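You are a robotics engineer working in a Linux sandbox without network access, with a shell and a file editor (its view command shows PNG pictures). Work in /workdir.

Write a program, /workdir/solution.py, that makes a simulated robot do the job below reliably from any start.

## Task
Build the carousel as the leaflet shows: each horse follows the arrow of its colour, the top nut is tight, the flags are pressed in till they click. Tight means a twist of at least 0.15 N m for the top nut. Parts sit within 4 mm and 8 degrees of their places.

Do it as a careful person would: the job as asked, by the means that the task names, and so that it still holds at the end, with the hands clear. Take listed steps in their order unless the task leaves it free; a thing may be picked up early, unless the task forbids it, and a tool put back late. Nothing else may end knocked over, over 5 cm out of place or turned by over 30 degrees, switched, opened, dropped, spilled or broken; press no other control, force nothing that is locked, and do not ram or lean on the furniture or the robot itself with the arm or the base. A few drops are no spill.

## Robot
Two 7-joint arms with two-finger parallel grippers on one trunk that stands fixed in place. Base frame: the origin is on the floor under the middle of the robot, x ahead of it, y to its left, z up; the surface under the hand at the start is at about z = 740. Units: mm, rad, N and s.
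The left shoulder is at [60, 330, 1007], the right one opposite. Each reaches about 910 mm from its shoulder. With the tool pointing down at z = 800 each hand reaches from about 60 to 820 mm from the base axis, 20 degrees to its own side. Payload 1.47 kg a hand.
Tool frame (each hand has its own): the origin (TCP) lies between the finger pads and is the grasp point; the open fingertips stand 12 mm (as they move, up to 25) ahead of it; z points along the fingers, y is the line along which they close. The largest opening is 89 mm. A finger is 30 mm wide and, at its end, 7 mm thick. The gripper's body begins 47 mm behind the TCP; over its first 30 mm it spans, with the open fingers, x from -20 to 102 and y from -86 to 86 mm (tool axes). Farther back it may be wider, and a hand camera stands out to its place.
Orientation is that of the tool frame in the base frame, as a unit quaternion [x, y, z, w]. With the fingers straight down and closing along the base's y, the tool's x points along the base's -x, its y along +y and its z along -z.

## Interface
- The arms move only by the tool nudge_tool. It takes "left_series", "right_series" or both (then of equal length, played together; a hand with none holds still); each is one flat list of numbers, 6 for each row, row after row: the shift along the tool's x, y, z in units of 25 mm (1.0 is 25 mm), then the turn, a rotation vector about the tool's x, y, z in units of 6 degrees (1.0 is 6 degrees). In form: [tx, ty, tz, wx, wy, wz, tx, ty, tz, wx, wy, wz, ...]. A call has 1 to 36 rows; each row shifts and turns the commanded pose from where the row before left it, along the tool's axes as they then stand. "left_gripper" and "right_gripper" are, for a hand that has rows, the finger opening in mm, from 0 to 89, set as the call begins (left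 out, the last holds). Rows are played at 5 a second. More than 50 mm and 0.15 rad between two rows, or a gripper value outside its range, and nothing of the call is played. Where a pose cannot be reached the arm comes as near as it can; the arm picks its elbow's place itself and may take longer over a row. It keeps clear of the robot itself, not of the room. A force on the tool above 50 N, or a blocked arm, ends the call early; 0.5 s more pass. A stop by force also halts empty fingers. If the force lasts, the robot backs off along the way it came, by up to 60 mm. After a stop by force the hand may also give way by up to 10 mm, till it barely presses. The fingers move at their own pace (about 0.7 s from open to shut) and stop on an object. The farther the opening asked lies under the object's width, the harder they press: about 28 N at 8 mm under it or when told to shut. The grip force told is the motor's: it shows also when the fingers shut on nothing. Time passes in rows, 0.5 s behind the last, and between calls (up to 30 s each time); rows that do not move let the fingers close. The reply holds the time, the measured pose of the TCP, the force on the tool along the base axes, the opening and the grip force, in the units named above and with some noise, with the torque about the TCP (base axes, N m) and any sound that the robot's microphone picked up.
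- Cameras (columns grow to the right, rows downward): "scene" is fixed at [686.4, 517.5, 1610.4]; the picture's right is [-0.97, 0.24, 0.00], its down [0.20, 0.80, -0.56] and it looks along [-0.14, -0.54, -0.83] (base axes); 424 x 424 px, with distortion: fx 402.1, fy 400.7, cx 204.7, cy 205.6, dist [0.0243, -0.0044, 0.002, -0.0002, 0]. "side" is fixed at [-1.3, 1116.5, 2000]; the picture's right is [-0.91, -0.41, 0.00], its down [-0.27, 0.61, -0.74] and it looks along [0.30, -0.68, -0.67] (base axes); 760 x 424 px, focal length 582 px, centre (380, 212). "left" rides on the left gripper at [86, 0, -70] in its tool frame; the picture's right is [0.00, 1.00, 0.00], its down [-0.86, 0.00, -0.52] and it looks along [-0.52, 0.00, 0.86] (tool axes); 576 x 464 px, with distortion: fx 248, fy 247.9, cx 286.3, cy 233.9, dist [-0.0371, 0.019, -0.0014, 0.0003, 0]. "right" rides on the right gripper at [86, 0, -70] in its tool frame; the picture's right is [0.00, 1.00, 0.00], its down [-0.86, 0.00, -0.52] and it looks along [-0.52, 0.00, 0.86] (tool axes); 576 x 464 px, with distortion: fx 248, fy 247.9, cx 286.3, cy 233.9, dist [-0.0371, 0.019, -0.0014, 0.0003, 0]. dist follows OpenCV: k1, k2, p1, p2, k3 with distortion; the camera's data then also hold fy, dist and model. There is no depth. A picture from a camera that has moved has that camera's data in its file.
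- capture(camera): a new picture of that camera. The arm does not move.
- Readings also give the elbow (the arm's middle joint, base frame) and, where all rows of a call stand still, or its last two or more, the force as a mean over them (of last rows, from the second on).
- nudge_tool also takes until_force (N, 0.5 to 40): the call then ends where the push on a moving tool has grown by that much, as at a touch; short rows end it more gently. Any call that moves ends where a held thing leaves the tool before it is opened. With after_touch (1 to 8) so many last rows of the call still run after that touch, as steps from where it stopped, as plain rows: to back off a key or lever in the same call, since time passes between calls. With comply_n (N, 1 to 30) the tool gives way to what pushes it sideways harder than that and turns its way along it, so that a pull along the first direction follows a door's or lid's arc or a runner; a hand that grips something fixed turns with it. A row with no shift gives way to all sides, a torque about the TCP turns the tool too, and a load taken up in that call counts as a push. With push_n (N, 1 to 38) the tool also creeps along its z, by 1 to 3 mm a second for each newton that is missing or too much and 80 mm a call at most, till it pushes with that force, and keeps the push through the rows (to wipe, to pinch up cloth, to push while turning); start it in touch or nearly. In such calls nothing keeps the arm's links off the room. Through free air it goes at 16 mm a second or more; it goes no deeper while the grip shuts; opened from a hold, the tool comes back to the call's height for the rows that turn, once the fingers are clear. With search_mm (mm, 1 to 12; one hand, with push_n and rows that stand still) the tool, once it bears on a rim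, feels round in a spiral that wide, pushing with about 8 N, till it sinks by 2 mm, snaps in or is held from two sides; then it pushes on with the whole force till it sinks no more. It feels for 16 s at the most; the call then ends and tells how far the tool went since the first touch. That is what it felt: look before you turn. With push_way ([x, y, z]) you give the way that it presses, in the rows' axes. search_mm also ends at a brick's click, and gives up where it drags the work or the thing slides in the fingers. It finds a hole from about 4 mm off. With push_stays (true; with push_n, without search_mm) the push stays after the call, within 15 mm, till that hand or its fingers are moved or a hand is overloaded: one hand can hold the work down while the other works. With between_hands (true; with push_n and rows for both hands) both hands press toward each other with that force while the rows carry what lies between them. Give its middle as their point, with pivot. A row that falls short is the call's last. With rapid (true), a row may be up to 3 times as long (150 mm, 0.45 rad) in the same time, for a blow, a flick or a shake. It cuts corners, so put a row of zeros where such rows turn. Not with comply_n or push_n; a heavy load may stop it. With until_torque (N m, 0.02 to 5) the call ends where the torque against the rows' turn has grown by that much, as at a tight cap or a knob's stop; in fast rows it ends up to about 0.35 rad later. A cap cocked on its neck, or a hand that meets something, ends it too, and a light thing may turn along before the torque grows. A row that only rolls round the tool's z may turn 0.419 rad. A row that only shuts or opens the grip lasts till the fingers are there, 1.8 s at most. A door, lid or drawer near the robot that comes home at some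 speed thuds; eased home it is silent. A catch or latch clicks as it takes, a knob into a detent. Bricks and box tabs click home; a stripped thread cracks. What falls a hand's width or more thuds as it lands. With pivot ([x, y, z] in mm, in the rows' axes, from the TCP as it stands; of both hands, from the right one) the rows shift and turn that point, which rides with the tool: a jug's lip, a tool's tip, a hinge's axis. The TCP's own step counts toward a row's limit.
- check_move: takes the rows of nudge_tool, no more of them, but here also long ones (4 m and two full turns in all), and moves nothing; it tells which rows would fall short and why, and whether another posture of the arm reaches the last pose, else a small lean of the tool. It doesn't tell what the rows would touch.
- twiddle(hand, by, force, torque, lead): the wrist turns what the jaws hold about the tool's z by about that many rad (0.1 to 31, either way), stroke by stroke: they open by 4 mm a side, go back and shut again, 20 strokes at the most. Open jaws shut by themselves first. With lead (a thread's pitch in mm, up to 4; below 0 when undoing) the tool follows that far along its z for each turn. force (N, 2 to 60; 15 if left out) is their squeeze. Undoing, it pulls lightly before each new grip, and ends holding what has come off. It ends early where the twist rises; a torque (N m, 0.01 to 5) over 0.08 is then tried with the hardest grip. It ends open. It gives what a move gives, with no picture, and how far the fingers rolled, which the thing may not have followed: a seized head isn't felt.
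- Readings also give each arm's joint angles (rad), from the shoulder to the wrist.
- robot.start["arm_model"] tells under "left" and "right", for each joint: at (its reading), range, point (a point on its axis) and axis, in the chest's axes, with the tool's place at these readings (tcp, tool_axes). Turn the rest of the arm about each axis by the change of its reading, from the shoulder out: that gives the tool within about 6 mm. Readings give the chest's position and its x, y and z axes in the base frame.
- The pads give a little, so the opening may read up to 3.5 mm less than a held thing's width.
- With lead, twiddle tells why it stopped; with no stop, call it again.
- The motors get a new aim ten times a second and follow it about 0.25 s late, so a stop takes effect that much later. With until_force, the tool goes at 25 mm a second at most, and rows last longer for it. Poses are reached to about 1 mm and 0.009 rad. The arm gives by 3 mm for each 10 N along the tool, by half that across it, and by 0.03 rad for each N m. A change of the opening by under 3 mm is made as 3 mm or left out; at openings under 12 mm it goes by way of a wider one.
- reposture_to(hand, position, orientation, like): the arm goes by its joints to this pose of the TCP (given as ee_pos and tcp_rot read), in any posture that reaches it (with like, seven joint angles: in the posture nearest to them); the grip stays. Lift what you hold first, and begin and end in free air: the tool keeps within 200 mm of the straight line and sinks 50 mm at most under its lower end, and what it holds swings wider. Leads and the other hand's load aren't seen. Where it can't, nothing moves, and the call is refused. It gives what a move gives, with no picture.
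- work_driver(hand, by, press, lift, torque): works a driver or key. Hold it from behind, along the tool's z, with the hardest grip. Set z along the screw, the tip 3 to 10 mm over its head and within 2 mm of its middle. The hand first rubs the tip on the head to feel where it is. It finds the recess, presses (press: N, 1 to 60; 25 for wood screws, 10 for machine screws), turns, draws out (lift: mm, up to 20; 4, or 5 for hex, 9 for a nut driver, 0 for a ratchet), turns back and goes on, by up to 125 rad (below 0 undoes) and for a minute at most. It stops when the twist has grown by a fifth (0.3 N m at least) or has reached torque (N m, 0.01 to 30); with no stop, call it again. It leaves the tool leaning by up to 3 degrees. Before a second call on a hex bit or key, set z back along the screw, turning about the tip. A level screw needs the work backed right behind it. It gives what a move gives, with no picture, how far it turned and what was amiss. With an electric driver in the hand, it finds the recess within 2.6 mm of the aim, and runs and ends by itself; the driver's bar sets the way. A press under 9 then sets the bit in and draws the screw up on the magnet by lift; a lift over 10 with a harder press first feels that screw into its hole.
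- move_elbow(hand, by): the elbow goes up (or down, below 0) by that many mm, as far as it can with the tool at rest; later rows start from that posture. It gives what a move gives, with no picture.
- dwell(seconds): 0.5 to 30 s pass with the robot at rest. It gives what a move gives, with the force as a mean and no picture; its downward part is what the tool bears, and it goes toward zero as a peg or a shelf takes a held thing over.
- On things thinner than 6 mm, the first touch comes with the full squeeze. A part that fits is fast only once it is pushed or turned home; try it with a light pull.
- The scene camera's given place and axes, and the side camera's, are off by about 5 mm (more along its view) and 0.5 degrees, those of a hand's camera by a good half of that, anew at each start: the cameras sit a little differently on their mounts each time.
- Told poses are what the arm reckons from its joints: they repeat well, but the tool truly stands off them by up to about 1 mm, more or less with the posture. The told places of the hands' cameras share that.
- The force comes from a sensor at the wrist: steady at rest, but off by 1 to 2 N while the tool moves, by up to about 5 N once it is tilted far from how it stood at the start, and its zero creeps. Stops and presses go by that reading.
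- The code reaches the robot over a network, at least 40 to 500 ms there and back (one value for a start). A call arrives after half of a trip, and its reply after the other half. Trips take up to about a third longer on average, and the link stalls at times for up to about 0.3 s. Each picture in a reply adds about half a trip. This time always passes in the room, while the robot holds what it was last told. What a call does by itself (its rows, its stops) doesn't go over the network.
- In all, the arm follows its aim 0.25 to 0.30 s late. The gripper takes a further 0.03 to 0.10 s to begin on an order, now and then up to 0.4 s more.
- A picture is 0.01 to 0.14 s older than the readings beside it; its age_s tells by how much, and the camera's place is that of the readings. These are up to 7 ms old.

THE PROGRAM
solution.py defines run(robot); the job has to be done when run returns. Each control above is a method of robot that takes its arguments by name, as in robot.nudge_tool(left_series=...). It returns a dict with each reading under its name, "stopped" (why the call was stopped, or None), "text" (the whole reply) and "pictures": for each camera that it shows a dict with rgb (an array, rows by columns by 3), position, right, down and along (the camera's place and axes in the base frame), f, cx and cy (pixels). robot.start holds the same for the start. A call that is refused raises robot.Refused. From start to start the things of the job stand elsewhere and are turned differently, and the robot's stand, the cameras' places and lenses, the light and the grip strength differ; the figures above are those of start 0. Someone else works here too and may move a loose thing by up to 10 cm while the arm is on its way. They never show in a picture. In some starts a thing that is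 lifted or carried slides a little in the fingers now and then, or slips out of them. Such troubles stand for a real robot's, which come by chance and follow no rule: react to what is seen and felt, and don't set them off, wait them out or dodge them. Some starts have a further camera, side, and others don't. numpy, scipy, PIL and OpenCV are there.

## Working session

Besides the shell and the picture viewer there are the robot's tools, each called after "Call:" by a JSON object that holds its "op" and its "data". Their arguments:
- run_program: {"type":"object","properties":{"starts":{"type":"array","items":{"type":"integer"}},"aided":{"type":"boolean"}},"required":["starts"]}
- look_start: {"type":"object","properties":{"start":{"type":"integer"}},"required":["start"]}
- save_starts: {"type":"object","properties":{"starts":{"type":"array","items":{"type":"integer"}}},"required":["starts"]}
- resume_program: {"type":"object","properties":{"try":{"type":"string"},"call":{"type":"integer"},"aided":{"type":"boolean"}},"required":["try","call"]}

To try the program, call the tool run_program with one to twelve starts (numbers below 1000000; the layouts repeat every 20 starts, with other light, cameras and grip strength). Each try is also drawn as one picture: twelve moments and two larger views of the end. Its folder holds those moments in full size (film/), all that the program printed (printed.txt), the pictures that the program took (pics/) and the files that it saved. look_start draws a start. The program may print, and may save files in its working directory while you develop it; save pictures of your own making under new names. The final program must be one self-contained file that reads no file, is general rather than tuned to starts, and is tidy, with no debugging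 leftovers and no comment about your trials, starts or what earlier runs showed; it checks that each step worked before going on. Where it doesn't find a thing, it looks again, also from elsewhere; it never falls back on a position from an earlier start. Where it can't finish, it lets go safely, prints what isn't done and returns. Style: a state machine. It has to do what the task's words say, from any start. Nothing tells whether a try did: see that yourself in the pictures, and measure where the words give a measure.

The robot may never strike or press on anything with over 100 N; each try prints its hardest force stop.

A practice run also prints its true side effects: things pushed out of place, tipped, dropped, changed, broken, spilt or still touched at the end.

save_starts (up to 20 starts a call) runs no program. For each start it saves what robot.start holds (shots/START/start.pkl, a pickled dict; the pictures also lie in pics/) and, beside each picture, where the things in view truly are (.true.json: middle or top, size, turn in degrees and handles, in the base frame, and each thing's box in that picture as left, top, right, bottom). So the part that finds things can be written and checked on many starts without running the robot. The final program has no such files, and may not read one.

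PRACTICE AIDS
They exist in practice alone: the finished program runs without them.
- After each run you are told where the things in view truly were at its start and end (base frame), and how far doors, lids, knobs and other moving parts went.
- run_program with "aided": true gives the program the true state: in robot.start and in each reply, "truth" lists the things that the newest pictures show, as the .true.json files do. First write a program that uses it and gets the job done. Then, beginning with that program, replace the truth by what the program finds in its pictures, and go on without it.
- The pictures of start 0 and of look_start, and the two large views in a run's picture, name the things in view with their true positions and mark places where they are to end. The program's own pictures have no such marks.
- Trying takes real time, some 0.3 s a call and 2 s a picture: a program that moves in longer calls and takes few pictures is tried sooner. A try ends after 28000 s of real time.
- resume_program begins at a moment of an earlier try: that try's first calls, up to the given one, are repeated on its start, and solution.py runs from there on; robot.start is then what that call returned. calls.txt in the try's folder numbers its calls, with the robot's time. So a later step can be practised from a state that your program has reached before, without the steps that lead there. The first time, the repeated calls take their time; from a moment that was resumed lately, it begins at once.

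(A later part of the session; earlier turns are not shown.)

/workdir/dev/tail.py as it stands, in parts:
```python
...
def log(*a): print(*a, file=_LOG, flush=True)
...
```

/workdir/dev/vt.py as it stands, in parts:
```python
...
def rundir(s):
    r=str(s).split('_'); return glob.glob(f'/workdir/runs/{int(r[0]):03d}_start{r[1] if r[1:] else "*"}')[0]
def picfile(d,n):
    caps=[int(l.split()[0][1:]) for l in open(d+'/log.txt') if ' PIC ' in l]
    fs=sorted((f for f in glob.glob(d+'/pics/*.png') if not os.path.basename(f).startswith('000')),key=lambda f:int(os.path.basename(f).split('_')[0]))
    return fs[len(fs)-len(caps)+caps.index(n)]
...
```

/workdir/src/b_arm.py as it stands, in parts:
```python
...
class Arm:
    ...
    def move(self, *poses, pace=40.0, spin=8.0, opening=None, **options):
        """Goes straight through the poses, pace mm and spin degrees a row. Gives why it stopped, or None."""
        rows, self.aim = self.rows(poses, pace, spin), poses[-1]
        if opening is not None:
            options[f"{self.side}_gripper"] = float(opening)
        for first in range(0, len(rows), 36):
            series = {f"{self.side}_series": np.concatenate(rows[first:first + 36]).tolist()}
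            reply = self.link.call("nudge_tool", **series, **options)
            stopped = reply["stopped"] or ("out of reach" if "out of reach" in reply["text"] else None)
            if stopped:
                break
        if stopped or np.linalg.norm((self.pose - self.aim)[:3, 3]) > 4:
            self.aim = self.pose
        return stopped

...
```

```bash
cd /workdir && cat > dev/lg.py <<'EOF'
"""lg.py RUN_START from to : compact log between two call numbers"""
import sys,re,glob
r=sys.argv[1].split('_'); d=glob.glob(f'/workdir/runs/{int(r[0]):03d}_start{r[1] if r[1:] else "*"}')[0]
a,b=int(sys.argv[2]),int(sys.argv[3]); n=0
for l in open(d+'/log.txt'):
    m=re.match(r'#(\d+)',l)
    if m: n=int(m.group(1))
    if a<=n<=b:
        l=l.rstrip().replace(' q7',' q').replace("'","").replace('_gripper','').replace('nudg ','').replace(', ',',')
        l=re.sub(r' +',' ',l); l=re.sub(r'STOP the force on the tool changed by as much as was asked; the c','TOUCH',l); l=re.sub(r' l\[ ?-?0\. +-?0\. ?\]','',l)
        l=re.sub(r' q -?[\d.]+','',l) if '-q' not in sys.argv else l
        print(l[:int(sys.argv[4]) if len(sys.argv)>4 and sys.argv[4].isdigit() else 260])
EOF
grep -n "^== \(TIGHTEN\|RELEASE\).*nut\|^== APPROACH.*flag" runs/015_start3/log.txt; python3 dev/lg.py 15_3 $(grep "^== TIGHTEN" runs/015_start3/log.txt | sed 's/.*#\([0-9]*\).*/\1/' | awk '{print $1-3, $1+75}')
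```

```text
533:== TIGHTEN after #234 top nut 7
616:== RELEASE after #316 top nut 7
632:== APPROACH after #319 flag 6
682:== APPROACH after #339 flag 5
724:== APPROACH after #359 flag 5
766:== APPROACH after #379 flag 5
808:== APPROACH after #399 flag 5
890:== APPROACH after #435 flag 4
970:== APPROACH after #474 flag 3
1021:== APPROACH after #495 flag 2
1061:== APPROACH after #513 flag 2
1103:== APPROACH after #535 flag 2
1152:== APPROACH after #554 flag 1
#231 PIC right
 T striped column [597.0,20.0,812.0] -88.0 0
 T canopy disc [599.0,20.0,867.0] -90.0 0
 T striped roof [599.0,20.0,885.0] -90.0 0
 T top nut [599.0,20.0,947.0] 90.0 0
 fit canopy disc 26 [598.06 20.6 855.3 ] y0.2 d [ 0.2 -0.03 0. ]
 climb canopy disc 0.77 [598.35 21.28 855.3 ] y-1.5 d [0.49 0.65 0. ]
 fit canopy disc 18 [597.15 21.31 855.3 ] y-0.9 d [-1.2 0.03 0. ]
 fit canopy disc 21 [598.84 21.27 855.3 ] y1.3 d [1.3 0.14 0. ]
 fit top nut 43 [597.75 20.76 930.76] y-0.0 l[-0.35 -0.21] d [ 0.06 0.25 -0. ]
== INSERT after #231 top nut 7
#232 388.7 r n1 [599.0,21.0,950.7] b90.2 [-0.1 0.2] F [0.0,-0.2,0.3] Mz 0.01 op 24.8
#233 389.5 r n1 [598.8,20.9,949.3] b90.2 [-0. 0.3] F [-0.2,0.0,0.1] Mz 0.01 op 24.8
#234 390.9 r n3 {until_force: 3.5} [597.9,21.3,942.2] b90.2 [-0. 0.2] F [0.1,-0.4,1.0] Mz 0.02 op 24.8 TOUCH
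== TIGHTEN after #234 top nut 7
#235 392.1 l n2 {left: 6.0} [400.2,302.6,1000.9] b90.0 [ 0.2 -0. ] F [-0.3,0.1,-0.1] Mz 0.0 op 6.0
#236 398.1 repo l n0 [493.7,203.7,920.3] b-59.4 [-27.4 47.1] F [2.3,2.7,-0.4] Mz -0.47 op 6.0
#237 399.9 l n6 [533.6,134.1,801.0] b-59.7 [-27.4 47.2] F [2.7,3.1,-0.6] Mz -0.55 op 6.0
#238 402.1 l n8 {until_force: 4} [553.8,100.4,800.3] b-59.6 [-27.3 47.2] F [2.4,2.9,-0.4] Mz -0.49 op 6.0
#239 404.1 l n9 {until_force: 3} [553.1,100.1,790.2] b-59.6 [-27.4 47.2] F [2.5,2.8,0.0] Mz -0.49 op 6.0 TOUCH
#240 406.8 l n10 {push_n: 15,push_stays: True} [553.2,99.9,789.7] b-59.6 [-27.4 47.1] F [-2.2,6.0,14.7] Mz -0.58 op 6.0
#241 408.2 r n4 [599.3,19.9,942.2] b5.2 [0.1 0.3] F [0.5,-2.4,-0.5] Mz 0.01 op 24.8
#242 409.6 r n4 [598.8,19.7,942.2] b-80.0 [-0. 0.3] F [-0.3,-3.4,1.5] Mz 0.04 op 24.8
#243 411.1 r n4 [598.3,20.4,942.1] b-136.4 [-0.3 0.6] F [-0.2,-3.2,1.1] Mz 0.04 op 24.8
#244 412.3 r n2 {right: 39.0} [598.1,21.1,941.7] b-136.5 [-0.2 0.2] F [-0.4,-0.2,0.0] Mz 0.0 op 39.2
#245 416.1 r n16 [598.9,20.2,941.5] b-171.9 [-0. 0.2] F [-0.4,-0.5,0.2] Mz 0.0 op 39.2
#246 417.0 r n1 [598.7,20.5,941.9] b-172.2 [-0.1 0.2] F [-0.4,-0.5,0.1] Mz 0.01 op 39.2
#247 418.2 r n2 {right: 0.0} [598.7,19.6,941.9] b-172.2 [-0.1 0.3] F [0.4,-2.6,0.0] Mz 0.01 op 24.8
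#248 419.7 r n4 [598.9,20.3,941.7] b103.1 [-0.2 -0. ] F [0.9,-2.3,0.4] Mz 0.01 op 24.8
#249 421.1 r n4 [599.1,20.1,941.6] b17.9 [-0.1 0.1] F [0.2,-3.1,1.8] Mz 0.04 op 24.8
#250 422.6 r n4 [599.1,19.4,941.2] b-67.4 [-0. 0.2] F [0.6,-3.8,2.1] Mz 0.04 op 24.8
#251 424.0 r n4 [598.3,19.3,940.9] b-135.8 [-0.1 0.1] F [0.6,-3.4,1.9] Mz 0.03 op 24.8
#252 425.2 r n2 {right: 39.0} [598.4,20.9,939.8] b-135.3 [-0.1 0.1] F [-0.5,-0.1,0.1] Mz 0.01 op 38.8
#253 429.2 r n16 [598.6,20.8,939.8] b-172.0 [-0.1 0.2] F [-0.2,-0.3,0.0] Mz 0.01 op 38.8
#254 430.1 r n1 [598.7,20.7,939.8] b-172.2 [-0.1 0.2] F [-0.4,-0.6,-0.1] Mz 0.01 op 38.8
#255 431.3 r n2 {right: 0.0} [598.7,19.4,939.9] b-172.2 [-0.1 0.2] F [0.4,-2.8,0.2] Mz 0.03 op 23.9
#256 432.7 r n4 [598.7,20.5,939.7] b102.5 [-0.2 0.1] F [1.6,-1.7,0.0] Mz 0.01 op 23.9
#257 434.3 r n4 [599.2,20.5,939.6] b17.6 [-0.1 0.5] F [0.4,-2.7,0.2] Mz 0.04 op 23.9
#258 435.7 r n4 [599.3,19.8,939.4] b-67.6 [-0.1 0.3] F [0.2,-3.5,1.4] Mz 0.03 op 23.9
#259 437.2 r n4 [599.0,19.7,939.0] b-135.5 [0.1 0.4] F [0.4,-3.5,1.5] Mz 0.03 op 23.9
#260 438.4 r n2 {right: 39.0} [598.5,21.1,938.6] b-135.5 [0.1 0.1] F [-0.2,-0.4,-0.1] Mz 0.01 op 39.2
#261 442.4 r n16 [599.0,21.0,939.1] b-172.0 [-0.2 -0. ] F [-0.1,-0.3,0.6] Mz 0.01 op 39.2
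#262 443.2 r n1 [598.6,20.2,938.3] b-172.2 [-0.1 0.1] F [-0.1,-0.3,0.4] Mz 0.01 op 39.2
#263 444.4 r n2 {right: 0.0} [598.7,19.5,938.6] b-172.3 [-0.1 0.1] F [0.2,-2.9,0.6] Mz -0.01 op 24.4
#264 445.9 r n4 [599.3,20.2,938.3] b102.7 [-0.2 0.1] F [0.3,-3.1,0.3] Mz 0.02 op 24.4
#265 447.3 r n4 [599.4,20.1,938.4] b17.5 [-0.3 0.3] F [2.2,-2.4,1.1] Mz 0.02 op 24.4
#266 448.8 r n4 [599.2,19.6,938.3] b-67.2 [-0.2 0.3] F [-0.1,-3.3,1.6] Mz 0.03 op 24.4
#267 450.2 r n4 [598.7,19.4,937.8] b-135.6 [-0.2 0.2] F [-0.6,-3.5,1.5] Mz 0.0 op 24.4
#268 451.4 r n2 {right: 39.0} [598.6,20.6,936.6] b-135.6 [-0.2 0.2] F [-0.2,-0.6,-0.1] Mz 0.01 op 39.2
#269 455.3 r n16 [599.1,20.5,937.2] b-172.5 [-0.2 0.1] F [0.0,-0.5,0.3] Mz 0.01 op 39.2
#270 456.1 r n1 [598.5,20.7,937.1] b-172.7 [-0.2 0.1] F [-0.3,-0.4,0.2] Mz 0.01 op 39.2
#271 457.6 r n2 {right: 0.0} [598.4,19.8,936.9] b-172.8 [-0.2 0.1] F [0.2,-2.8,0.2] Mz 0.0 op 24.8
#272 459.0 r n4 [599.2,20.4,936.8] b102.1 [-0.3 0.2] F [0.9,-2.6,0.1] Mz 0.04 op 24.8
#273 460.4 r n4 [599.3,20.1,936.8] b17.0 [-0. 0.1] F [1.9,-2.0,1.0] Mz 0.04 op 24.8
#274 461.9 r n4 [599.2,19.5,936.4] b-67.8 [-0.2 0.3] F [-0.4,-3.5,1.1] Mz 0.03 op 24.8
#275 463.4 r n4 [598.6,18.9,935.8] b-136.5 [0. 0.3] F [0.6,-3.5,1.6] Mz 0.02 op 24.8
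#276 464.7 r n2 {right: 39.0} [598.3,20.9,935.2] b-136.1 [0. 0.3] F [-0.3,-0.6,0.5] Mz 0.02 op 38.4
#277 468.5 r n16 [597.9,20.7,935.0] b-172.7 [0.1 0.2] F [-0.8,-0.4,-0.1] Mz 0.0 op 38.4
#278 469.3 r n1 [598.2,20.5,935.4] b-173.0 [-0. 0.3] F [-0.4,-0.3,-0.1] Mz 0.0 op 38.4
#279 470.8 r n2 {right: 0.0} [598.6,19.5,935.5] b-173.1 [-0.1 0.3] F [0.8,-2.4,0.6] Mz 0.0 op 24.8
#280 472.2 r n4 [598.8,21.2,935.1] b102.0 [0.1 0.1] F [0.3,-1.9,1.5] Mz 0.0 op 23.9
#281 473.8 r n4 [600.0,19.6,935.2] b16.9 [-0.3 -0.1] F [2.4,-1.2,1.4] Mz 0.03 op 23.9
#282 475.2 r n4 [599.3,18.0,935.0] b-68.1 [-0.2 0.3] F [-1.5,-4.2,3.1] Mz 0.01 op 23.9
#283 476.6 r n4 [597.9,18.5,934.5] b-136.0 [0. 0.3] F [-3.4,-4.2,2.7] Mz 0.03 op 23.9
#284 478.4 r n2 {right: 39.0} [598.2,18.5,934.2] b-136.3 [0.1 0.3] F [-0.5,-0.8,0.4] Mz 0.0 op 39.2
#285 482.2 r n16 [598.5,20.5,932.7] b-172.5 [0.2 0.1] F [-0.4,-0.6,0.1] Mz 0.0 op 39.2
#286 483.0 r n1 [598.8,21.1,933.7] b-172.9 [0.1 0.1] F [-0.2,-0.4,0.2] Mz 0.0 op 39.2
#287 484.5 r n2 {right: 0.0} [599.1,19.8,933.6] b-173.0 [0.1 0.2] F [0.5,-2.4,0.4] Mz -0.02 op 24.4
#288 485.9 r n4 [599.0,19.7,933.4] b101.8 [-0.3 0.1] F [0.1,-3.3,1.3] Mz 0.03 op 24.4
#289 487.4 r n4 [599.3,19.5,933.2] b17.1 [0.1 0.2] F [0.3,-2.9,0.4] Mz -0.01 op 24.4
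#290 488.8 r n4 [599.1,20.0,933.2] b-67.6 [-0.2 0.1] F [0.3,-3.4,1.7] Mz 0.04 op 24.4
#291 490.2 r n4 [599.2,19.7,932.8] b-135.8 [-0.3 0.1] F [0.4,-3.2,1.8] Mz 0.02 op 24.8
#292 491.5 r n2 {right: 39.0} [598.9,20.8,931.9] b-135.8 [0.2 0.2] F [-0.1,-0.4,0.4] Mz 0.01 op 38.4
#293 495.3 r n16 [598.6,20.3,931.6] b-172.4 [-0.1 -0. ] F [-0.1,-0.4,0.2] Mz 0.01 op 38.4
#294 496.2 r n1 [598.7,20.6,931.9] b-172.5 [-0.1 -0. ] F [-0.4,-0.3,0.3] Mz 0.01 op 38.4
#295 497.4 r n2 {right: 0.0} [598.9,19.4,932.0] b-172.5 [-0.2 0.1] F [0.0,-2.7,0.3] Mz 0.02 op 24.8
#296 498.9 r n4 [599.3,20.8,931.7] b102.3 [-0.1 0.1] F [1.4,-0.2,0.4] Mz 0.01 op 24.4
#297 500.3 r n4 [599.8,19.2,931.7] b17.2 [-0.4 0.1] F [1.8,-2.2,1.3] Mz 0.06 op 23.9
#298 501.8 r n4 [598.9,19.3,932.3] b-2.7 [-0.3 0.5] F [0.3,-3.1,1.0] Mz 0.03 op 23.9
#299 503.3 r n4 [598.4,19.2,932.5] b-87.4 [0.2 0.3] F [-2.5,-4.9,3.7] Mz 0.07 op 24.4
#300 504.7 r n4 [598.4,19.5,932.5] b-107.8 [-0. 0.3] F [-2.9,-4.8,3.6] Mz 0.07 op 24.4
#301 506.1 r n4 [597.9,19.9,932.4] b-127.4 [-0.3 0.4] F [-3.4,-5.0,3.9] Mz 0.1 op 24.4
#302 507.6 r n4 [597.8,19.0,931.4] b-139.3 [0.1 0.3] F [-3.0,-4.8,2.9] Mz 0.18 op 24.4
#303 509.2 r n2 {right: 39.0} [598.0,19.3,931.2] b-139.3 [0.1 0.3] F [-0.2,-0.6,0.3] Mz 0.01 op 39.2
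#304 513.4 r n16 [599.3,20.2,931.1] b-172.9 [-0. -0.] F [-0.4,-0.5,0.5] Mz 0.01 op 39.2
#305 514.3 r n1 [599.1,20.3,930.9] b-173.0 [-0. -0.] F [-0.5,-0.7,0.3] Mz 0.01 op 39.2
#306 515.5 r n2 {right: 0.0} [599.4,19.0,930.7] b-173.0 [-0. 0.2] F [-0.1,-3.4,0.4] Mz 0.02 op 24.8
#307 517.0 r n4 [599.1,19.3,931.2] b167.1 [0. 0.3] F [-1.1,-3.9,0.4] Mz 0.14 op 23.9
#308 518.4 r n4 [598.6,19.1,931.6] b147.1 [0.1 0.4] F [-1.4,-4.4,1.7] Mz 0.12 op 24.8
#309 519.9 r n4 [598.2,19.6,932.5] b127.3 [0.1 0.5] F [-3.0,-4.4,2.0] Mz 0.12 op 24.8
```

```bash
cd /workdir && python3 dev/lg.py 15_3 309 360 | grep -v "^ T [sctpw]"
```

```text
#309 519.9 r n4 [598.2,19.6,932.5] b127.3 [0.1 0.5] F [-3.0,-4.4,2.0] Mz 0.12 op 24.8
#310 521.3 r n4 [598.2,19.7,931.6] b106.8 [0.1 0.3] F [-2.4,-4.0,1.4] Mz 0.01 op 24.4
#311 522.7 r n4 [598.2,19.7,930.7] b21.9 [0.2 0.3] F [-1.4,-3.5,0.5] Mz 0.21 op 24.4
#312 524.2 r n4 [599.6,18.6,930.9] b1.8 [-0.2 0.5] F [0.9,-4.1,1.6] Mz 0.12 op 24.8
#313 525.6 r n4 [599.7,17.5,932.7] b-18.1 [-0. 0.5] F [-0.9,-6.3,3.9] Mz 0.33 op 24.4
#314 527.8 r n2 {right: 39.0} [598.9,16.7,932.8] b-18.1 [-0.2 0.3] F [-0.3,-0.5,0.5] Mz 0.01 op 39.2
#315 530.6 l n11 [489.6,202.3,913.7] b-58.3 [-27.4 46.8] F [2.4,2.7,-0.6] Mz -0.47 op 6.0
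#316 536.3 repo l n0 [400.4,302.6,1001.1] b89.8 [0. 0.2] F [-0.2,0.1,-0.4] Mz 0.01 op 6.0
== RELEASE after #316 top nut 7
#317 537.4 r n2 {right: 36.0} [599.4,16.7,932.6] b-18.1 [-0.2 0.3] F [-0.5,-0.7,0.6] Mz 0.0 op 36.0
#318 538.8 r n4 [599.4,17.2,987.5] b-18.1 [-0.2 0.3] F [-0.6,-0.5,0.2] Mz 0.01 op 36.0
== CHECK after #318 top nut 7
#319 PIC right
 fit canopy disc 0 [598.06 20.6 855.3 ] y0.2 d [0. 0. 0.]
 climb canopy disc 0.9 [589.94 15.96 855.3 ] y-12.8 d [-8.12 -4.65 0. ]
 fit canopy disc 31 [589.14 16.78 855.3 ] y-13.5 d [-0.8 0.83 -0. ]
 fit canopy disc 32 [589.14 16.8 855.3 ] y-13.5 d [-0.43 0.91 -0. ]
 climb top nut 0.91 [588.48 16.31 905.97] y-13.5 d [-0.4 -0.5 0. ]
== NEXT after #319 flag 6
== APPROACH after #319 flag 6
#320 541.9 repo r n0 [400.3,-300.4,1000.2] b-90.3 [-0.2 0. ] F [-0.2,-0.8,0.6] Mz 0.01 op 36.0
#321 546.0 repo l n0 [656.3,143.0,1000.5] b-80.5 [ 0.1 -0.2] F [-0.2,0.1,-0.1] Mz 0.02 op 6.0
#322 547.8 l n5 {left: 18.0} [655.4,143.3,840.0] b-80.5 [0.2 0. ] F [-0.5,-0.1,-0.4] Mz 0.01 op 18.1
#323 PIC left
 T flag peg [658.0,175.0,774.0] -90.0 0
 T flag peg [658.0,133.0,774.0] -90.0 0
 climb flag 0.72 [657.62 140.59 751.97] y-80.4 d [ 2.2 -0.07 0. ]
 fit flag 35 [657.09 140.7 751.97] y-80.4 d [-0.53 0.11 -0. ]
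== GRASP after #323 flag 6
#324 549.3 l n1 {left: 18.0} [657.9,143.5,840.4] b-80.5 [-0. 0.] F [-0.2,0.0,-0.2] Mz 0.01 op 18.1
#325 551.8 l n9 {until_force: 6} [658.0,143.4,798.9] b-80.5 [-0. 0.] F [-0.3,-0.1,0.1] Mz 0.03 op 18.1
#326 PIC left
 T flag peg [658.0,175.0,774.0] -90.0 0
 T flag peg [658.0,133.0,774.0] -90.0 0
 climb flag 0.77 [657.7 139.72 751.97] y65.4 d [ 0.61 -0.98 0. ]
 fit flag 25 [657.2 140.08 751.97] y65.4 d [-0.5 0.36 -0. ]
#327 553.0 l n1 [658.0,142.3,799.4] b-80.5 [-0. 0.] F [-0.3,-0.1,0.0] Mz 0.02 op 18.1
#328 554.2 l n2 {left: 0.0} [658.0,142.3,799.3] b-80.5 [-0. 0.] F [-0.2,0.0,0.0] Mz 0.02 op 4.3
#329 555.7 l n4 [657.4,142.3,831.2] b-80.5 [-0. 0.] F [-0.3,0.1,-0.4] Mz 0.02 op 4.3
== CARRY after #329 flag 6
#330 557.3 l n4 [657.5,143.0,958.4] b-80.5 [-0. 0.] F [-0.3,0.1,0.2] Mz 0.02 op 4.3
#331 559.8 l n8 [545.3,-27.7,959.2] b-103.4 [ 0.2 -0. ] F [0.0,0.0,0.2] Mz 0.02 op 4.3
#332 560.8 l n2 {left: 0.0} [545.3,-27.2,925.9] b-103.4 [0. 0.2] F [-0.2,0.0,0.2] Mz 0.02 op 4.3
== AIM after #332 flag 6
#333 PIC left
 T flag peg [542.0,-36.0,901.0] -107.0 0
 fit canopy disc 26 [589.45 16.18 855.3 ] y-13.8 d [ 0.31 -0.61 -0. ]
 climb canopy disc 0.77 [589.06 14.62 855.3 ] y-12.7 d [-0.08 -2.16 0. ]
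 fit canopy disc 26 [589.45 16.17 855.3 ] y-13.8 d [ 0.39 1.55 -0. ]
 fit canopy disc 26 [589.41 16.15 855.3 ] y-13.8 d [ 0.39 1.4 -0. ]
 fit flag 18 [543.44 -30.06 878.54] y-103.4 l[0.09 0.17] d [-1.42 -0.54 -0.03]
== INSERT after #333 flag 6
#334 562.7 l n1 [546.5,-27.3,914.6] b-103.9 [-0.1 0.3] F [-0.1,0.0,0.3] Mz 0.01 op 4.3
#335 564.1 l n5 {until_force: 3.5} [546.3,-27.8,910.1] b-103.9 [0.1 0.1] F [0.1,-0.2,1.0] Mz 0.02 op 4.3 TOUCH
#336 567.7 l n5 {push_n: 26,search_mm: 3} [546.8,-28.1,902.5] b-104.0 [0.5 0.3] F [-0.6,0.2,1.7] Mz 0.02 op 4.3 STOP it sank and bears again,or is held from two sides; the comm [the left tool went since the first touch: [0.2,-0.7,-6.6],heard: snap]
== RELEASE after #336 flag 6
#337 569.0 l n2 {left: 15.0} [546.6,-28.2,901.7] b-104.0 [0.4 0.2] F [-0.1,0.0,-0.1] Mz 0.02 op 14.8
#338 570.4 l n4 [546.8,-28.5,951.1] b-104.0 [0.4 0.3] F [-0.4,0.0,-0.5] Mz 0.02 op 14.8
== CHECK after #338 flag 6
#339 PIC left
 T flag peg [543.0,-37.0,879.0] -108.0 0
 fit canopy disc 15 [589.19 16.29 855.3 ] y-13.9 d [-0.25 0.11 0. ]
 climb canopy disc 0.8 [589.53 14.62 855.3 ] y-12.6 d [ 0.08 -1.55 0. ]
 fit canopy disc 7 [588.57 13.84 855.3 ] y-12.6 d [-0.96 -0.78 -0. ]
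 fit canopy disc 7 [587.78 14.47 855.3 ] y-11.7 d [-1.49 0.51 -0. ]
 climb flag 0.62 [545.45 -29.11 855.97] y-98.6 d [0.59 0.86 0. ]
== NEXT after #339 flag 5
== APPROACH after #339 flag 5
#340 572.5 l n2 [546.3,-29.2,1000.0] b-104.0 [0.4 0.2] F [-0.5,0.3,-0.4] Mz 0.01 op 14.8
#341 573.9 repo l n0 [656.1,185.7,1000.9] b-81.8 [0.4 0.1] F [-0.7,0.8,0.0] Mz 0.03 op 14.8
#342 575.6 l n5 {left: 18.0} [656.0,186.0,841.3] b-81.9 [-0.1 0.1] F [-0.3,0.3,0.4] Mz 0.01 op 18.1
#343 PIC left
 T flag peg [658.0,217.0,774.0] -90.0 0
 T flag peg [658.0,175.0,774.0] -90.0 0
 climb flag 0.69 [657.16 181.67 751.97] y85.8 d [ 1.8 -1.43 0. ]
 fit flag 36 [656.93 182.13 751.97] y85.8 d [-0.23 0.46 -0. ]
#344 577.6 l n5 [655.7,185.4,1000.4] b-81.8 [-0. 0.] F [-0.1,0.1,-0.7] Mz 0.02 op 18.1
#345 582.0 repo l n0 [657.8,184.5,1000.4] b85.9 [-0.1 0.1] F [0.0,0.0,-0.4] Mz 0.02 op 18.1
#346 583.8 l n5 {left: 18.0} [657.0,184.7,840.3] b85.8 [-0.2 0. ] F [-0.4,0.3,-0.3] Mz 0.02 op 18.1
#347 PIC left
 T flag peg [658.0,217.0,774.0] -90.0 0
 T flag peg [658.0,175.0,774.0] -90.0 0
 climb flag 0.8 [657.24 183.93 751.97] y-90.0 d [0.3 1.8 0. ]
 fit flag 27 [657.26 183.43 751.97] y-90.0 d [ 0.02 -0.5 -0. ]
#348 586.0 l n5 [656.9,184.7,1000.7] b85.9 [-0.2 0. ] F [0.0,0.1,0.1] Mz 0.01 op 18.1
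#349 590.6 repo l n0 [657.9,186.1,1000.7] b-89.9 [-0.1 -0.1] F [-0.3,0.0,0.0] Mz 0.03 op 18.1
#350 592.3 l n5 {left: 18.0} [657.5,185.7,840.5] b-89.9 [-0.1 -0.1] F [-0.1,0.2,-0.9] Mz 0.01 op 18.1
#351 PIC left
 T flag peg [658.0,217.0,774.0] -90.0 0
 T flag peg [658.0,175.0,774.0] -90.0 0
 climb flag 0.73 [657.19 182.3 751.97] y94.2 d [-0.07 -1.13 0. ]
 fit flag 36 [656.97 182.37 751.97] y94.2 d [-0.22 0.07 -0. ]
#352 594.5 l n5 [658.1,185.9,1001.3] b-89.9 [-0.2 -0.1] F [-0.3,0.2,-0.2] Mz 0.01 op 18.1
#353 599.2 repo l n0 [657.6,184.6,1000.4] b94.3 [-0.2 -0. ] F [-0.2,0.0,-0.3] Mz 0.02 op 18.1
#354 601.0 l n5 {left: 18.0} [657.0,184.7,839.8] b94.2 [-0. -0.] F [-0.4,0.0,-0.3] Mz 0.03 op 18.1
#355 PIC left
 T flag peg [658.0,217.0,774.0] -90.0 0
 T flag peg [658.0,175.0,774.0] -90.0 0
 climb flag 0.8 [657.27 183.56 751.97] y-93.9 d [0.3 1.2 0. ]
 fit flag 30 [657.06 183.6 751.97] y-93.9 d [-0.21 0.04 -0. ]
#356 603.2 l n5 [657.3,184.6,1001.0] b94.3 [-0.1 0.1] F [-0.4,0.1,-0.1] Mz 0.02 op 18.1
#357 608.1 repo l n0 [657.6,185.9,1000.8] b-93.9 [-0.1 -0.1] F [-0.4,0.1,-0.2] Mz 0.02 op 18.1
#358 609.8 l n5 {left: 18.0} [658.1,185.6,841.1] b-93.9 [-0.1 -0.1] F [-0.2,0.1,0.3] Mz 0.01 op 18.1
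#359 PIC left
 T flag peg [658.0,217.0,774.0] -90.0 0
 T flag peg [658.0,175.0,774.0] -90.0 0
 climb flag 0.73 [656.76 182.02 751.97] y95.7 d [-0.3 -1.59 0. ]
 fit flag 36 [656.62 182.42 751.97] y95.7 d [-0.13 0.4 -0. ]
== NEXT after #359 flag 5
== APPROACH after #359 flag 5
#360 612.0 l n5 [657.2,185.6,1001.4] b-93.9 [-0.1 -0.1] F [-0.1,0.0,-0.1] Mz 0.02 op 18.1
```

```bash
cd /workdir && python3 dev/lg.py 15_3 399 474 | grep -v "^ T [sctpw]"; grep -o "sound[^,]*" runs/015_start3/log.txt | sort | uniq -c; grep -c click runs/015_start*/log.txt; head -5 runs/015_start3/calls.txt
```

```text
#399 PIC left
 T flag peg [658.0,301.0,774.0] -90.0 0
 T flag peg [658.0,259.0,774.0] -90.0 0
 climb flag 0.69 [656.75 265.87 751.97] y76.5 d [-0.3 -1.5 0. ]
 fit flag 36 [656.89 266.32 751.97] y76.5 d [0.14 0.46 0. ]
== NEXT after #399 flag 5
== APPROACH after #399 flag 5
#400 689.6 l n5 [657.2,270.3,1000.3] b-77.5 [-0.1 -0.3] F [-0.7,0.3,-0.9] Mz 0.02 op 18.1
#401 691.0 repo l n0 [657.7,309.8,1000.7] b-91.6 [-0.2 0. ] F [-0.5,0.3,-0.4] Mz 0.01 op 18.1
#402 692.6 l n5 {left: 18.0} [658.3,309.7,841.1] b-91.5 [-0.2 0. ] F [-0.5,0.0,0.3] Mz 0.01 op 18.1
#403 PIC left
 T flag peg [658.0,343.0,774.0] -90.0 0
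 T flag peg [658.0,301.0,774.0] -90.0 0
 climb flag 0.73 [656.87 308.69 751.97] y93.9 d [-0.37 0.91 0. ]
 fit flag 36 [656.58 308.09 751.97] y93.9 d [-0.29 -0.59 -0. ]
#404 695.5 l n5 [657.8,310.0,1000.0] b-91.5 [-0.1 -0.1] F [-0.5,0.1,-0.3] Mz 0.01 op 18.1
#405 700.9 repo l n0 [657.2,310.9,1001.0] b93.8 [-0.2 -0. ] F [-0.5,0.2,-0.5] Mz 0.01 op 18.1
#406 702.5 l n5 {left: 18.0} [657.7,310.1,841.6] b93.8 [-0.2 0.1] F [-0.5,0.2,0.1] Mz 0.01 op 18.1
#407 PIC left
 T flag peg [658.0,343.0,774.0] -90.0 0
 T flag peg [658.0,301.0,774.0] -90.0 0
 climb flag 0.81 [656.58 309.93 751.97] y-96.9 d [0. 1.83 0. ]
 fit flag 28 [656.61 309.76 751.97] y-96.9 d [ 0.03 -0.17 -0. ]
#408 704.7 l n5 [656.9,310.2,1001.1] b93.8 [-0.2 -0. ] F [-0.4,0.2,-0.1] Mz 0.03 op 18.1
#409 709.5 repo l n0 [657.2,311.9,1001.1] b-96.8 [-0. -0.2] F [-0.4,0.1,-0.5] Mz 0.01 op 18.1
#410 711.2 l n5 {left: 18.0} [658.0,312.2,841.5] b-96.8 [-0.1 -0.1] F [-0.3,0.2,0.2] Mz 0.01 op 18.1
#411 PIC left
 T flag peg [658.0,343.0,774.0] -90.0 0
 T flag peg [658.0,301.0,774.0] -90.0 0
 climb flag 0.74 [656.61 308.23 751.97] y103.5 d [ 0. -1.53 0. ]
 fit flag 36 [656.34 307.82 751.97] y103.5 d [-0.27 -0.41 -0. ]
#412 713.2 l n5 [656.7,312.4,999.9] b-96.6 [-0. -0.2] F [-0.4,0.2,-0.6] Mz 0.01 op 18.1
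#413 718.2 repo l n0 [656.8,310.3,1000.7] b103.4 [-0.2 -0. ] F [-0.4,0.0,-0.4] Mz 0.02 op 18.1
#414 719.9 l n5 {left: 18.0} [657.5,310.0,840.2] b103.4 [-0.2 -0. ] F [-0.2,0.3,0.0] Mz 0.0 op 18.1
#415 PIC left
 T flag peg [658.0,343.0,774.0] -90.0 0
 T flag peg [658.0,301.0,774.0] -90.0 0
 climb flag 0.8 [657.02 309.35 751.97] y-102.3 d [0.67 1.53 0. ]
 fit flag 35 [656.69 309.76 751.97] y-102.3 d [-0.33 0.42 -0. ]
#416 722.1 l n5 [656.6,310.3,1001.1] b103.4 [-0.2 -0. ] F [-0.5,0.2,-0.1] Mz 0.02 op 18.1
#417 727.2 repo l n0 [657.7,312.7,1000.7] b-102.1 [-0.1 -0.1] F [-0.3,0.3,-0.3] Mz 0.01 op 18.1
#418 729.6 l n5 {left: 18.0} [657.4,312.3,841.4] b-102.2 [-0.1 -0.1] F [-0.2,0.2,-0.1] Mz 0.02 op 18.1
#419 PIC left
 T flag peg [658.0,343.0,774.0] -90.0 0
 T flag peg [658.0,301.0,774.0] -90.0 0
 climb flag 0.76 [656.69 308.3 751.97] y-103.8 d [ 0. -1.46 0. ]
 fit flag 29 [656.91 308.25 751.97] y-103.8 d [ 0.22 -0.05 -0. ]
== GRASP after #419 flag 5
#420 731.9 l n1 {left: 18.0} [657.7,311.1,840.2] b-103.9 [-0.1 -0.1] F [-0.4,0.1,-0.1] Mz 0.01 op 18.1
#421 734.3 l n9 {until_force: 6} [657.6,311.1,798.4] b-103.9 [-0.1 -0.1] F [-0.4,0.0,-0.1] Mz 0.01 op 18.1
#422 PIC left
 T flag peg [658.0,343.0,774.0] -90.0 0
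 T flag peg [658.0,301.0,774.0] -90.0 0
 climb flag 0.74 [656.61 307.88 751.97] y113.1 d [-0.3 -0.37 0. ]
 fit flag 28 [656.47 307.93 751.97] y113.1 d [-0.15 0.05 -0. ]
#423 735.6 l n1 [656.6,309.8,798.6] b-103.9 [-0.1 -0.1] F [-0.4,0.1,0.0] Mz 0.02 op 18.1
#424 737.0 l n2 {left: 0.0} [657.1,310.8,799.0] b-103.9 [-0.3 -0.1] F [1.6,-0.1,-0.1] Mz 0.02 op 4.3
#425 738.5 l n4 [656.6,310.2,831.3] b-103.9 [-0.1 -0.1] F [-0.6,0.1,-0.5] Mz 0.0 op 4.3
== CARRY after #425 flag 5
#426 739.9 l n4 [656.4,310.6,958.1] b-103.9 [-0.1 -0.1] F [-0.6,0.0,-0.3] Mz 0.01 op 4.3
#427 743.6 l n12 [607.4,-43.0,958.6] b-103.8 [-0.1 -0.1] F [-0.3,-0.1,0.0] Mz 0.0 op 4.3
#428 744.6 l n2 {left: 0.0} [607.0,-42.9,925.6] b-103.8 [-0.3 -0.1] F [-0.2,-0.1,0.0] Mz 0.02 op 4.3
== AIM after #428 flag 5
#429 PIC left
 T flag peg [605.0,-51.0,902.0] -100.0 0
 fit canopy disc 13 [588.99 16.43 855.3 ] y-13.9 d [-0.46 0.25 -0. ]
 climb canopy disc 0.73 [589.04 15.02 855.3 ] y-13.4 d [-0.41 -1.15 0. ]
 fit canopy disc 13 [585.83 15.4 855.3 ] y-10.9 d [-3.21 0.38 -0. ]
 fit canopy disc 12 [589.03 16.44 855.3 ] y-13.9 d [-0.2 1.35 -0. ]
 fit flag 11 [605.13 -44.87 878.58] y-103.8 l[-0.19 -0.14] d [-1.46 0.96 0.01]
== INSERT after #429 flag 5
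#430 746.8 l n1 [607.5,-42.2,913.9] b-103.8 [-0.1 -0.1] F [-0.4,0.2,-0.7] Mz 0.02 op 4.3
#431 748.2 l n5 {until_force: 3.5} [608.2,-43.5,909.6] b-103.8 [-0.3 -0.1] F [0.4,-0.5,0.8] Mz 0.02 op 4.3 TOUCH
#432 751.9 l n5 {push_n: 26,search_mm: 3} [607.9,-44.1,902.8] b-103.8 [ 0.1 -0.1] F [-0.3,0.1,1.3] Mz 0.01 op 4.3 STOP it sank and bears again,or is held from two sides; the comm [the left tool went since the first touch: [0.2,-0.7,-5.8],heard: snap]
== RELEASE after #432 flag 5
#433 753.1 l n2 {left: 15.0} [608.7,-43.9,901.7] b-103.8 [ 0.1 -0.1] F [-0.2,0.1,-0.2] Mz 0.01 op 14.8
#434 754.6 l n4 [608.5,-44.4,951.2] b-103.8 [ 0.1 -0.1] F [-0.3,-0.1,-0.7] Mz 0.0 op 14.8
== CHECK after #434 flag 5
#435 PIC left
 T flag peg [606.0,-53.0,879.0] -100.0 0
 fit canopy disc 13 [591.06 15.88 855.3 ] y-12.5 d [ 1.62 -0.3 0. ]
 climb canopy disc 0.77 [588.33 14.52 855.3 ] y-14.2 d [-1.12 -1.66 0. ]
 fit canopy disc 10 [589.85 12. 855.3 ] y-15.3 d [ 1.53 -2.52 0. ]
 fit canopy disc 8 [589.12 12.06 855.3 ] y-15.6 d [ 1.13 -2.57 0. ]
 climb flag 0.63 [606.56 -45.36 855.97] y-106.1 d [-0.45 -0.09 0. ]
== NEXT after #435 flag 4
== APPROACH after #435 flag 4
#436 756.7 l n2 [592.1,-32.8,999.5] b-103.8 [ 0.1 -0.1] F [-0.6,0.2,-0.7] Mz 0.03 op 14.8
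#437 760.7 repo l n0 [657.0,352.7,1000.7] b88.5 [-0. -0.2] F [-0.3,-0.2,-0.3] Mz 0.01 op 14.8
#438 762.5 l n5 {left: 18.0} [656.8,351.9,839.9] b88.4 [ 0.1 -0.1] F [-0.5,0.2,-0.6] Mz 0.01 op 18.1
#439 PIC left
 T flag peg [658.0,344.0,774.0] -90.0 0
 climb flag 0.78 [656.58 351.55 751.97] y93.9 d [-0.37 1.9 0. ]
 fit flag 29 [656.18 351.59 751.97] y93.9 d [-0.4 0.03 -0. ]
#440 764.6 l n5 [657.3,352.0,1000.8] b88.4 [-0. -0.2] F [-0.5,0.1,0.0] Mz 0.0 op 18.1
#441 769.0 repo l n0 [657.1,353.6,1000.9] b-86.0 [-0.2 -0.1] F [-0.4,0.1,-0.1] Mz 0.02 op 18.1
#442 771.5 l n5 {left: 18.0} [656.7,354.0,840.9] b-86.0 [-0.2 -0.1] F [-0.6,0.1,-0.1] Mz 0.02 op 18.1
#443 PIC left
 T flag peg [658.0,344.0,774.0] -90.0 0
 climb flag 0.78 [656.48 349.85 751.97] y-92.7 d [ 0.3 -1.74 0. ]
 fit flag 32 [656.4 350.47 751.97] y-92.7 d [-0.08 0.62 -0. ]
#444 773.5 l n5 [657.1,354.4,1000.4] b-86.0 [-0.1 -0.1] F [-0.1,0.1,-0.8] Mz 0.01 op 18.1
#445 778.8 repo l n0 [657.1,352.9,1000.8] b87.2 [-0. -0.2] F [-0.4,0.1,-0.2] Mz 0.01 op 18.1
#446 780.4 l n5 {left: 18.0} [657.1,352.9,840.7] b87.2 [-0. -0.2] F [-0.2,0.1,0.3] Mz 0.01 op 18.1
#447 PIC left
 T flag peg [658.0,344.0,774.0] -90.0 0
 climb flag 0.79 [656.1 351.9 751.97] y-81.9 d [-0.3 1.43 0. ]
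 fit flag 29 [656.29 351.42 751.97] y-81.9 d [ 0.2 -0.47 0. ]
#448 782.4 l n2 [656.7,353.8,840.5] b98.1 [-0.2 -0. ] F [-0.3,0.1,0.1] Mz 0.02 op 18.1
#449 PIC left
 T flag peg [658.0,344.0,774.0] -90.0 0
 climb flag 0.8 [656.29 352.1 751.97] y-87.3 d [0. 0.68 0. ]
 fit flag 32 [656.54 351.52 751.97] y-87.3 d [ 0.25 -0.58 0. ]
== GRASP after #449 flag 4
#450 784.1 l n1 {left: 18.0} [656.8,353.3,840.5] b92.4 [ 0. -0.2] F [-0.5,0.0,0.1] Mz 0.01 op 18.1
#451 786.5 l n9 {until_force: 6} [657.3,354.4,799.0] b92.6 [-0.2 -0. ] F [-0.3,0.0,0.1] Mz 0.01 op 18.1
#452 PIC left
 T flag peg [658.0,344.0,774.0] -90.0 0
 climb flag 0.77 [656.24 352.2 751.97] y-88.5 d [-0.3 0.68 0. ]
 fit flag 33 [656.42 351.82 751.97] y-88.5 d [ 0.18 -0.38 0. ]
#453 788.4 l n2 {left: 0.0} [657.2,354.4,799.0] b92.6 [-0.2 -0. ] F [-0.3,0.0,0.0] Mz 0.01 op 4.3
#454 789.8 l n4 [657.4,354.1,831.6] b92.6 [-0. -0.] F [-0.6,0.0,-0.2] Mz 0.02 op 4.3
== CARRY after #454 flag 4
#455 791.3 l n4 [656.6,354.6,957.5] b92.6 [ 0. -0.2] F [-0.3,-0.2,-0.3] Mz 0.01 op 4.3
#456 794.5 l n11 [651.7,3.6,958.3] b76.2 [0.1 0.1] F [-0.2,-0.1,-0.3] Mz 0.01 op 4.3
#457 795.7 l n2 {left: 0.0} [652.3,3.9,925.0] b76.4 [0.1 0.1] F [-0.8,0.2,-0.1] Mz 0.01 op 4.3
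== AIM after #457 flag 4
#458 PIC left
 T flag peg [649.0,-7.0,900.0] -107.0 0
 fit canopy disc 9 [589.22 15.97 855.3 ] y-13.8 d [-0.23 -0.2 0. ]
 climb canopy disc 0.75 [590.09 18.14 855.3 ] y-13.8 d [0.65 1.96 0. ]
 fit canopy disc 5 [588.6 19.95 855.3 ] y-13.4 d [-1.5 1.81 -0. ]
 fit canopy disc 7 [589.68 19.8 855.3 ] y-16.3 d [-0.68 2.32 -0. ]
 fit flag 8 [650.83 1.75 877.96] y-103.6 l[0.15 0.06] d [-0.89 0.47 -0.01]
== INSERT after #458 flag 4
#459 797.7 l n1 [652.1,3.5,914.1] b76.2 [0.1 0.1] F [-0.8,-0.1,0.6] Mz 0.03 op 4.3
#460 799.2 l n5 {until_force: 3.5} [652.6,3.1,909.8] b76.2 [0.1 0.1] F [-0.5,-0.1,1.0] Mz 0.01 op 4.3 TOUCH
#461 803.0 l n5 {push_n: 26,search_mm: 3} [652.7,3.4,902.8] b76.4 [-0.2 0.4] F [-1.1,0.1,1.3] Mz 0.02 op 4.3 STOP it sank and bears again,or is held from two sides; the comm [the left tool went since the first touch: [-0.1,0.2,-6.3],heard: snap]
== RELEASE after #461 flag 4
#462 804.2 l n2 {left: 15.0} [653.6,3.3,901.8] b76.4 [-0.2 0.4] F [-0.3,0.0,0.0] Mz 0.02 op 14.8
#463 805.8 l n4 [653.0,3.4,951.5] b76.4 [-0.2 0.4] F [-0.5,0.1,0.0] Mz 0.01 op 14.8
== CHECK after #463 flag 4
#464 PIC left
 T flag peg [649.0,-6.0,879.0] -109.0 1
 fit canopy disc 15 [591.29 13.76 855.3 ] y-11.1 d [ 1.84 -2.41 0. ]
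 climb canopy disc 0.76 [590.74 17.29 855.3 ] y-12.6 d [1.29 1.12 0. ]
 fit canopy disc 9 [590.5 18.81 855.3 ] y-13.7 d [-0.24 1.51 -0. ]
 fit canopy disc 8 [589.6 18.61 855.3 ] y-13.1 d [-0.87 2.25 -0. ]
 climb flag 0.64 [651.33 0.89 855.97] y-98.6 d [0. 0. 0.]
== NEXT after #464 flag 3
== SURVEY after #464 flag 3
#465 808.7 l n2 [624.9,19.2,1000.2] b76.4 [-0.2 0.4] F [-0.6,-0.2,0.2] Mz 0.02 op 14.8
#466 815.0 repo l n0 [495.4,241.9,960.6] b180.0 [-0.2 -0.1] F [-0.4,0.3,0.0] Mz 0.01 op 14.8
#467 PIC left
#468 817.3 repo l n0 [626.0,172.5,960.9] b-179.8 [ 0.2 -0.1] F [-0.4,0.0,0.1] Mz 0.01 op 14.8
#469 PIC left
 T flag peg [658.0,176.0,774.0] -90.0 0
#470 823.6 repo l n0 [400.4,302.8,1000.4] b90.0 [-0.1 0.1] F [-0.4,0.0,-0.2] Mz 0.02 op 14.8
#471 829.7 repo r n0 [495.7,-239.7,960.1] b-179.9 [-0. -0.] F [-0.8,-1.1,0.2] Mz 0.01 op 36.0
#472 PIC right
#473 832.6 repo r n0 [625.2,-170.2,960.3] b-179.9 [ 0. -0.1] F [-1.0,-1.0,0.5] Mz 0.0 op 36.0
#474 PIC right
 flag [(656,224,-90),(657,266,-95),(656,184,-87)]
== NEXT after #474 flag 3
== APPROACH after #474 flag 3
runs/015_start0/log.txt:0
runs/015_start1/log.txt:0
runs/015_start2/log.txt:0
runs/015_start3/log.txt:0
runs/015_start4/log.txt:0
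runs/015_start5/log.txt:0
1 2.3 s reposture_to
2 4.4 s reposture_to
3 4.5 s capture
4 7.3 s reposture_to
5 7.4 s capture
```

```bash
cd /workdir && grep "^== \(APPROACH\|INSERT\)" runs/015_start0/log.txt | tr '\n' ';' | sed 's/== //g; s/ after//g'; echo; python3 dev/lg.py 15_0 $(grep "^== GRASP.*horse 10" runs/015_start0/log.txt | head -1 | sed 's/.*#\([0-9]*\).*/\1/' | awk '{print $1-1, $1+32}') | grep -v "^ T s"
```

```text
APPROACH #29 column 16;INSERT #42 column 16;APPROACH #49 white horse 15;INSERT #65 white horse 15;INSERT #72 white horse 15;INSERT #79 white horse 15;INSERT #86 white horse 15;INSERT #95 white horse 15;INSERT #102 white horse 15;INSERT #111 white horse 15;INSERT #118 white horse 15;APPROACH #124 teal horse 14;INSERT #139 teal horse 14;APPROACH #145 pink horse 13;INSERT #160 pink horse 13;APPROACH #165 white horse 12;INSERT #178 white horse 12;APPROACH #193 teal horse 11;INSERT #211 teal horse 11;APPROACH #218 pink horse 10;INSERT #234 pink horse 10;INSERT #243 pink horse 10;INSERT #252 pink horse 10;INSERT #261 pink horse 10;INSERT #268 pink horse 10;INSERT #279 pink horse 10;INSERT #288 pink horse 10;INSERT #297 pink horse 10;INSERT #306 pink horse 10;
#221 531.1 l n3 {left: 20.0} [483.4,334.4,895.3] b174.6 [ 0.2 -0. ] F [0.9,-0.2,0.2] Mz 0.0 op 20.0
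#222 PIC left
 T pink horse [483.0,335.0,800.0] -90.0 0
 climb pink horse 0.62 [481.28 334.98 748.74] y-95.4 d [-1.83 0.82 0. ]
 fit pink horse 15 [481.82 335. 748.74] y-92.1 d [0.53 0.02 0. ]
== GRASP after #222 pink horse 10
#223 532.9 l n1 {left: 20.0} [482.5,336.0,895.6] b177.9 [ 0.1 -0. ] F [0.9,0.0,0.3] Mz 0.0 op 20.0
#224 535.3 l n8 {until_force: 6} [481.9,335.7,857.8] b177.8 [ 0.2 -0. ] F [0.7,0.0,0.4] Mz 0.02 op 20.0
#225 PIC left
 T pink horse [483.0,335.0,800.0] -90.0 0
 climb pink horse 0.55 [480.62 334.76 748.74] y-92.1 d [-1.2 -0.24 0. ]
 fit pink horse 14 [481.59 335.16 748.74] y-89.4 d [0.97 0.4 0. ]
#226 537.4 l n2 {left: 0.0} [481.8,335.6,857.7] b177.8 [0.1 0.1] F [0.7,-0.1,0.3] Mz 0.02 op 6.1
#227 539.0 l n4 [482.1,336.1,889.3] b177.8 [ 0.1 -0. ] F [0.7,0.0,0.0] Mz 0.01 op 6.1
== CARRY after #227 pink horse 10
#228 540.3 l n3 [481.7,336.1,977.0] b177.8 [0.1 0.1] F [0.7,0.0,0.0] Mz 0.0 op 6.1
#229 548.5 l n36 [535.6,100.3,976.4] b-88.3 [-0.2 -0. ] F [0.7,0.0,-0.1] Mz 0.01 op 6.1
#230 551.7 l n12 [552.9,22.6,976.4] b-177.4 [0.2 0. ] F [0.6,-0.1,0.0] Mz 0.01 op 6.1
#231 553.0 l n3 {left: 0.0} [552.7,22.5,909.2] b-177.4 [ 0.2 -0.1] F [0.7,0.0,0.3] Mz 0.0 op 6.1
== AIM after #231 pink horse 10
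#232 PIC left
 T pink horse [554.0,23.0,846.0] -87.0 0
 fit base 107 [606.37 24. 767.74] y3.2 d [ 0.34 -0.32 -0. ]
 fit pink horse 18 [554.5 22.85 800.26] y-87.5 l[-0.25 -0.2 ] d [2.26 1.26 0.02]
#233 554.6 l n1 [552.1,20.6,910.0] b-176.8 [ 0.2 -0.1] F [0.9,-0.1,0.1] Mz 0.0 op 6.1
#234 PIC left
 T pink horse [553.0,21.0,846.0] -87.0 0
 fit base 110 [606.59 23.47 767.74] y3.5 d [ 0.21 -0.53 -0. ]
 fit pink horse 26 [554.11 20.2 801.06] y-86.9 l[-0.18 0.04] d [ 0.22 -0.77 -0. ]
== INSERT after #234 pink horse 10
#235 556.4 l n2 [552.4,19.6,882.9] b-176.7 [ 0.4 -0.2] F [0.5,0.3,4.8] Mz 0.01 op 6.1
#236 557.4 l n1 [552.2,19.5,882.8] b-176.7 [0.2 0. ] F [0.4,0.3,8.4] Mz 0.0 op 6.1
#237 558.4 l n1 [552.3,19.4,882.8] b-176.7 [0.2 0. ] F [0.2,0.5,10.0] Mz 0.0 op 6.1
#238 559.6 l n7 {until_force: 3.5} [551.6,20.7,882.8] b-176.7 [-0.1 -0. ] F [0.7,0.0,0.4] Mz 0.0 op 6.1 TOUCH
#239 577.8 l n5 {push_n: 10,search_mm: 3} [552.7,18.9,866.6] b-175.8 [-0.2 -0.2] F [1.6,1.4,6.9] Mz -0.01 op 6.1 [the left tool went since the first touch: [1.3,-1.7,-1.2]]
#240 579.6 l n5 [551.6,18.7,905.1] b-176.3 [0.3 0.1] F [0.8,-0.1,0.2] Mz 0.0 op 6.1
== AIM after #240 pink horse 10
#241 PIC left
 T pink horse [553.0,19.0,843.0] -86.0 0
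 fit base 107 [605.28 23.29 767.74] y3.8 d [-1.31 -0.18 -0. ]
 fit pink horse 22 [555.6 19.2 796.24] y-86.4 l[-0.2 0.1] d [2.19 1.32 0.08]
#242 581.1 l n1 [549.1,19.3,910.5] b-176.3 [ 0.6 -0.3] F [1.2,0.1,0.8] Mz 0.01 op 6.1
#243 PIC left
 T pink horse [550.0,20.0,847.0] -86.0 1
 fit base 106 [605.23 23.37 767.74] y3.8 d [-0.05 0.09 -0. ]
 fit pink horse 22 [551.4 20.67 801.61] y-86.4 l[ 0.3 -0.31] d [-1.24 0.03 -0.03]
== INSERT after #243 pink horse 10
#244 582.8 l n2 [548.9,18.1,881.4] b-176.4 [ 0.2 -0.2] F [-0.4,0.1,3.7] Mz 0.01 op 6.1
#245 583.7 l n1 [549.3,18.2,881.4] b-176.4 [ 0.4 -0.2] F [-0.5,0.3,5.9] Mz 0.01 op 6.1
#246 584.7 l n1 [549.8,18.6,881.5] b-176.4 [ 0.3 -0.1] F [-0.5,0.1,7.2] Mz 0.01 op 6.1
#247 585.9 l n7 {until_force: 3.5} [549.8,18.9,881.5] b-176.3 [ 0.1 -0.2] F [0.9,-0.2,1.0] Mz 0.01 op 6.1 TOUCH
#248 603.2 l n5 {push_n: 10,search_mm: 3} [551.2,17.2,880.3] b-177.1 [-0.3 -0.5] F [2.6,1.1,8.1] Mz 0.01 op 6.1 [the left tool went since the first touch: [1.1,-2.0,-1.2]]
#249 604.6 l n3 [549.0,17.1,904.5] b-176.2 [ 0.2 -0.2] F [0.7,0.1,0.0] Mz 0.0 op 6.1
== AIM after #249 pink horse 10
#250 PIC left
 T pink horse [548.0,18.0,844.0] -86.0 3
 fit base 102 [605.15 23.18 767.74] y3.9 d [-0.08 -0.2 -0. ]
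 fit pink horse 18 [552.32 18.11 795.65] y-86.3 l[-0.16 -0.2 ] d [ 0.38 -0.17 0.02]
#251 606.3 l n1 [549.2,18.7,910.0] b-176.2 [ 0.2 -0.2] F [0.7,0.0,0.3] Mz 0.01 op 6.1
#252 PIC left
 T pink horse [549.0,19.0,849.0] -86.0 2
 fit base 106 [605.17 23.35 767.74] y3.9 d [ 0.02 0.17 -0. ]
 fit pink horse 21 [552.29 19.9 801.15] y-86.3 l[ 0.03 -0.12] d [-0.23 0.18 0.01]
== INSERT after #252 pink horse 10
#253 608.1 l n2 [548.8,18.3,880.2] b-176.2 [ 0.2 -0.2] F [0.8,-0.4,0.6] Mz 0.0 op 6.1
#254 609.0 l n1 [548.8,18.4,880.2] b-176.2 [ 0.2 -0.2] F [0.8,0.0,2.7] Mz 0.01 op 6.1
```

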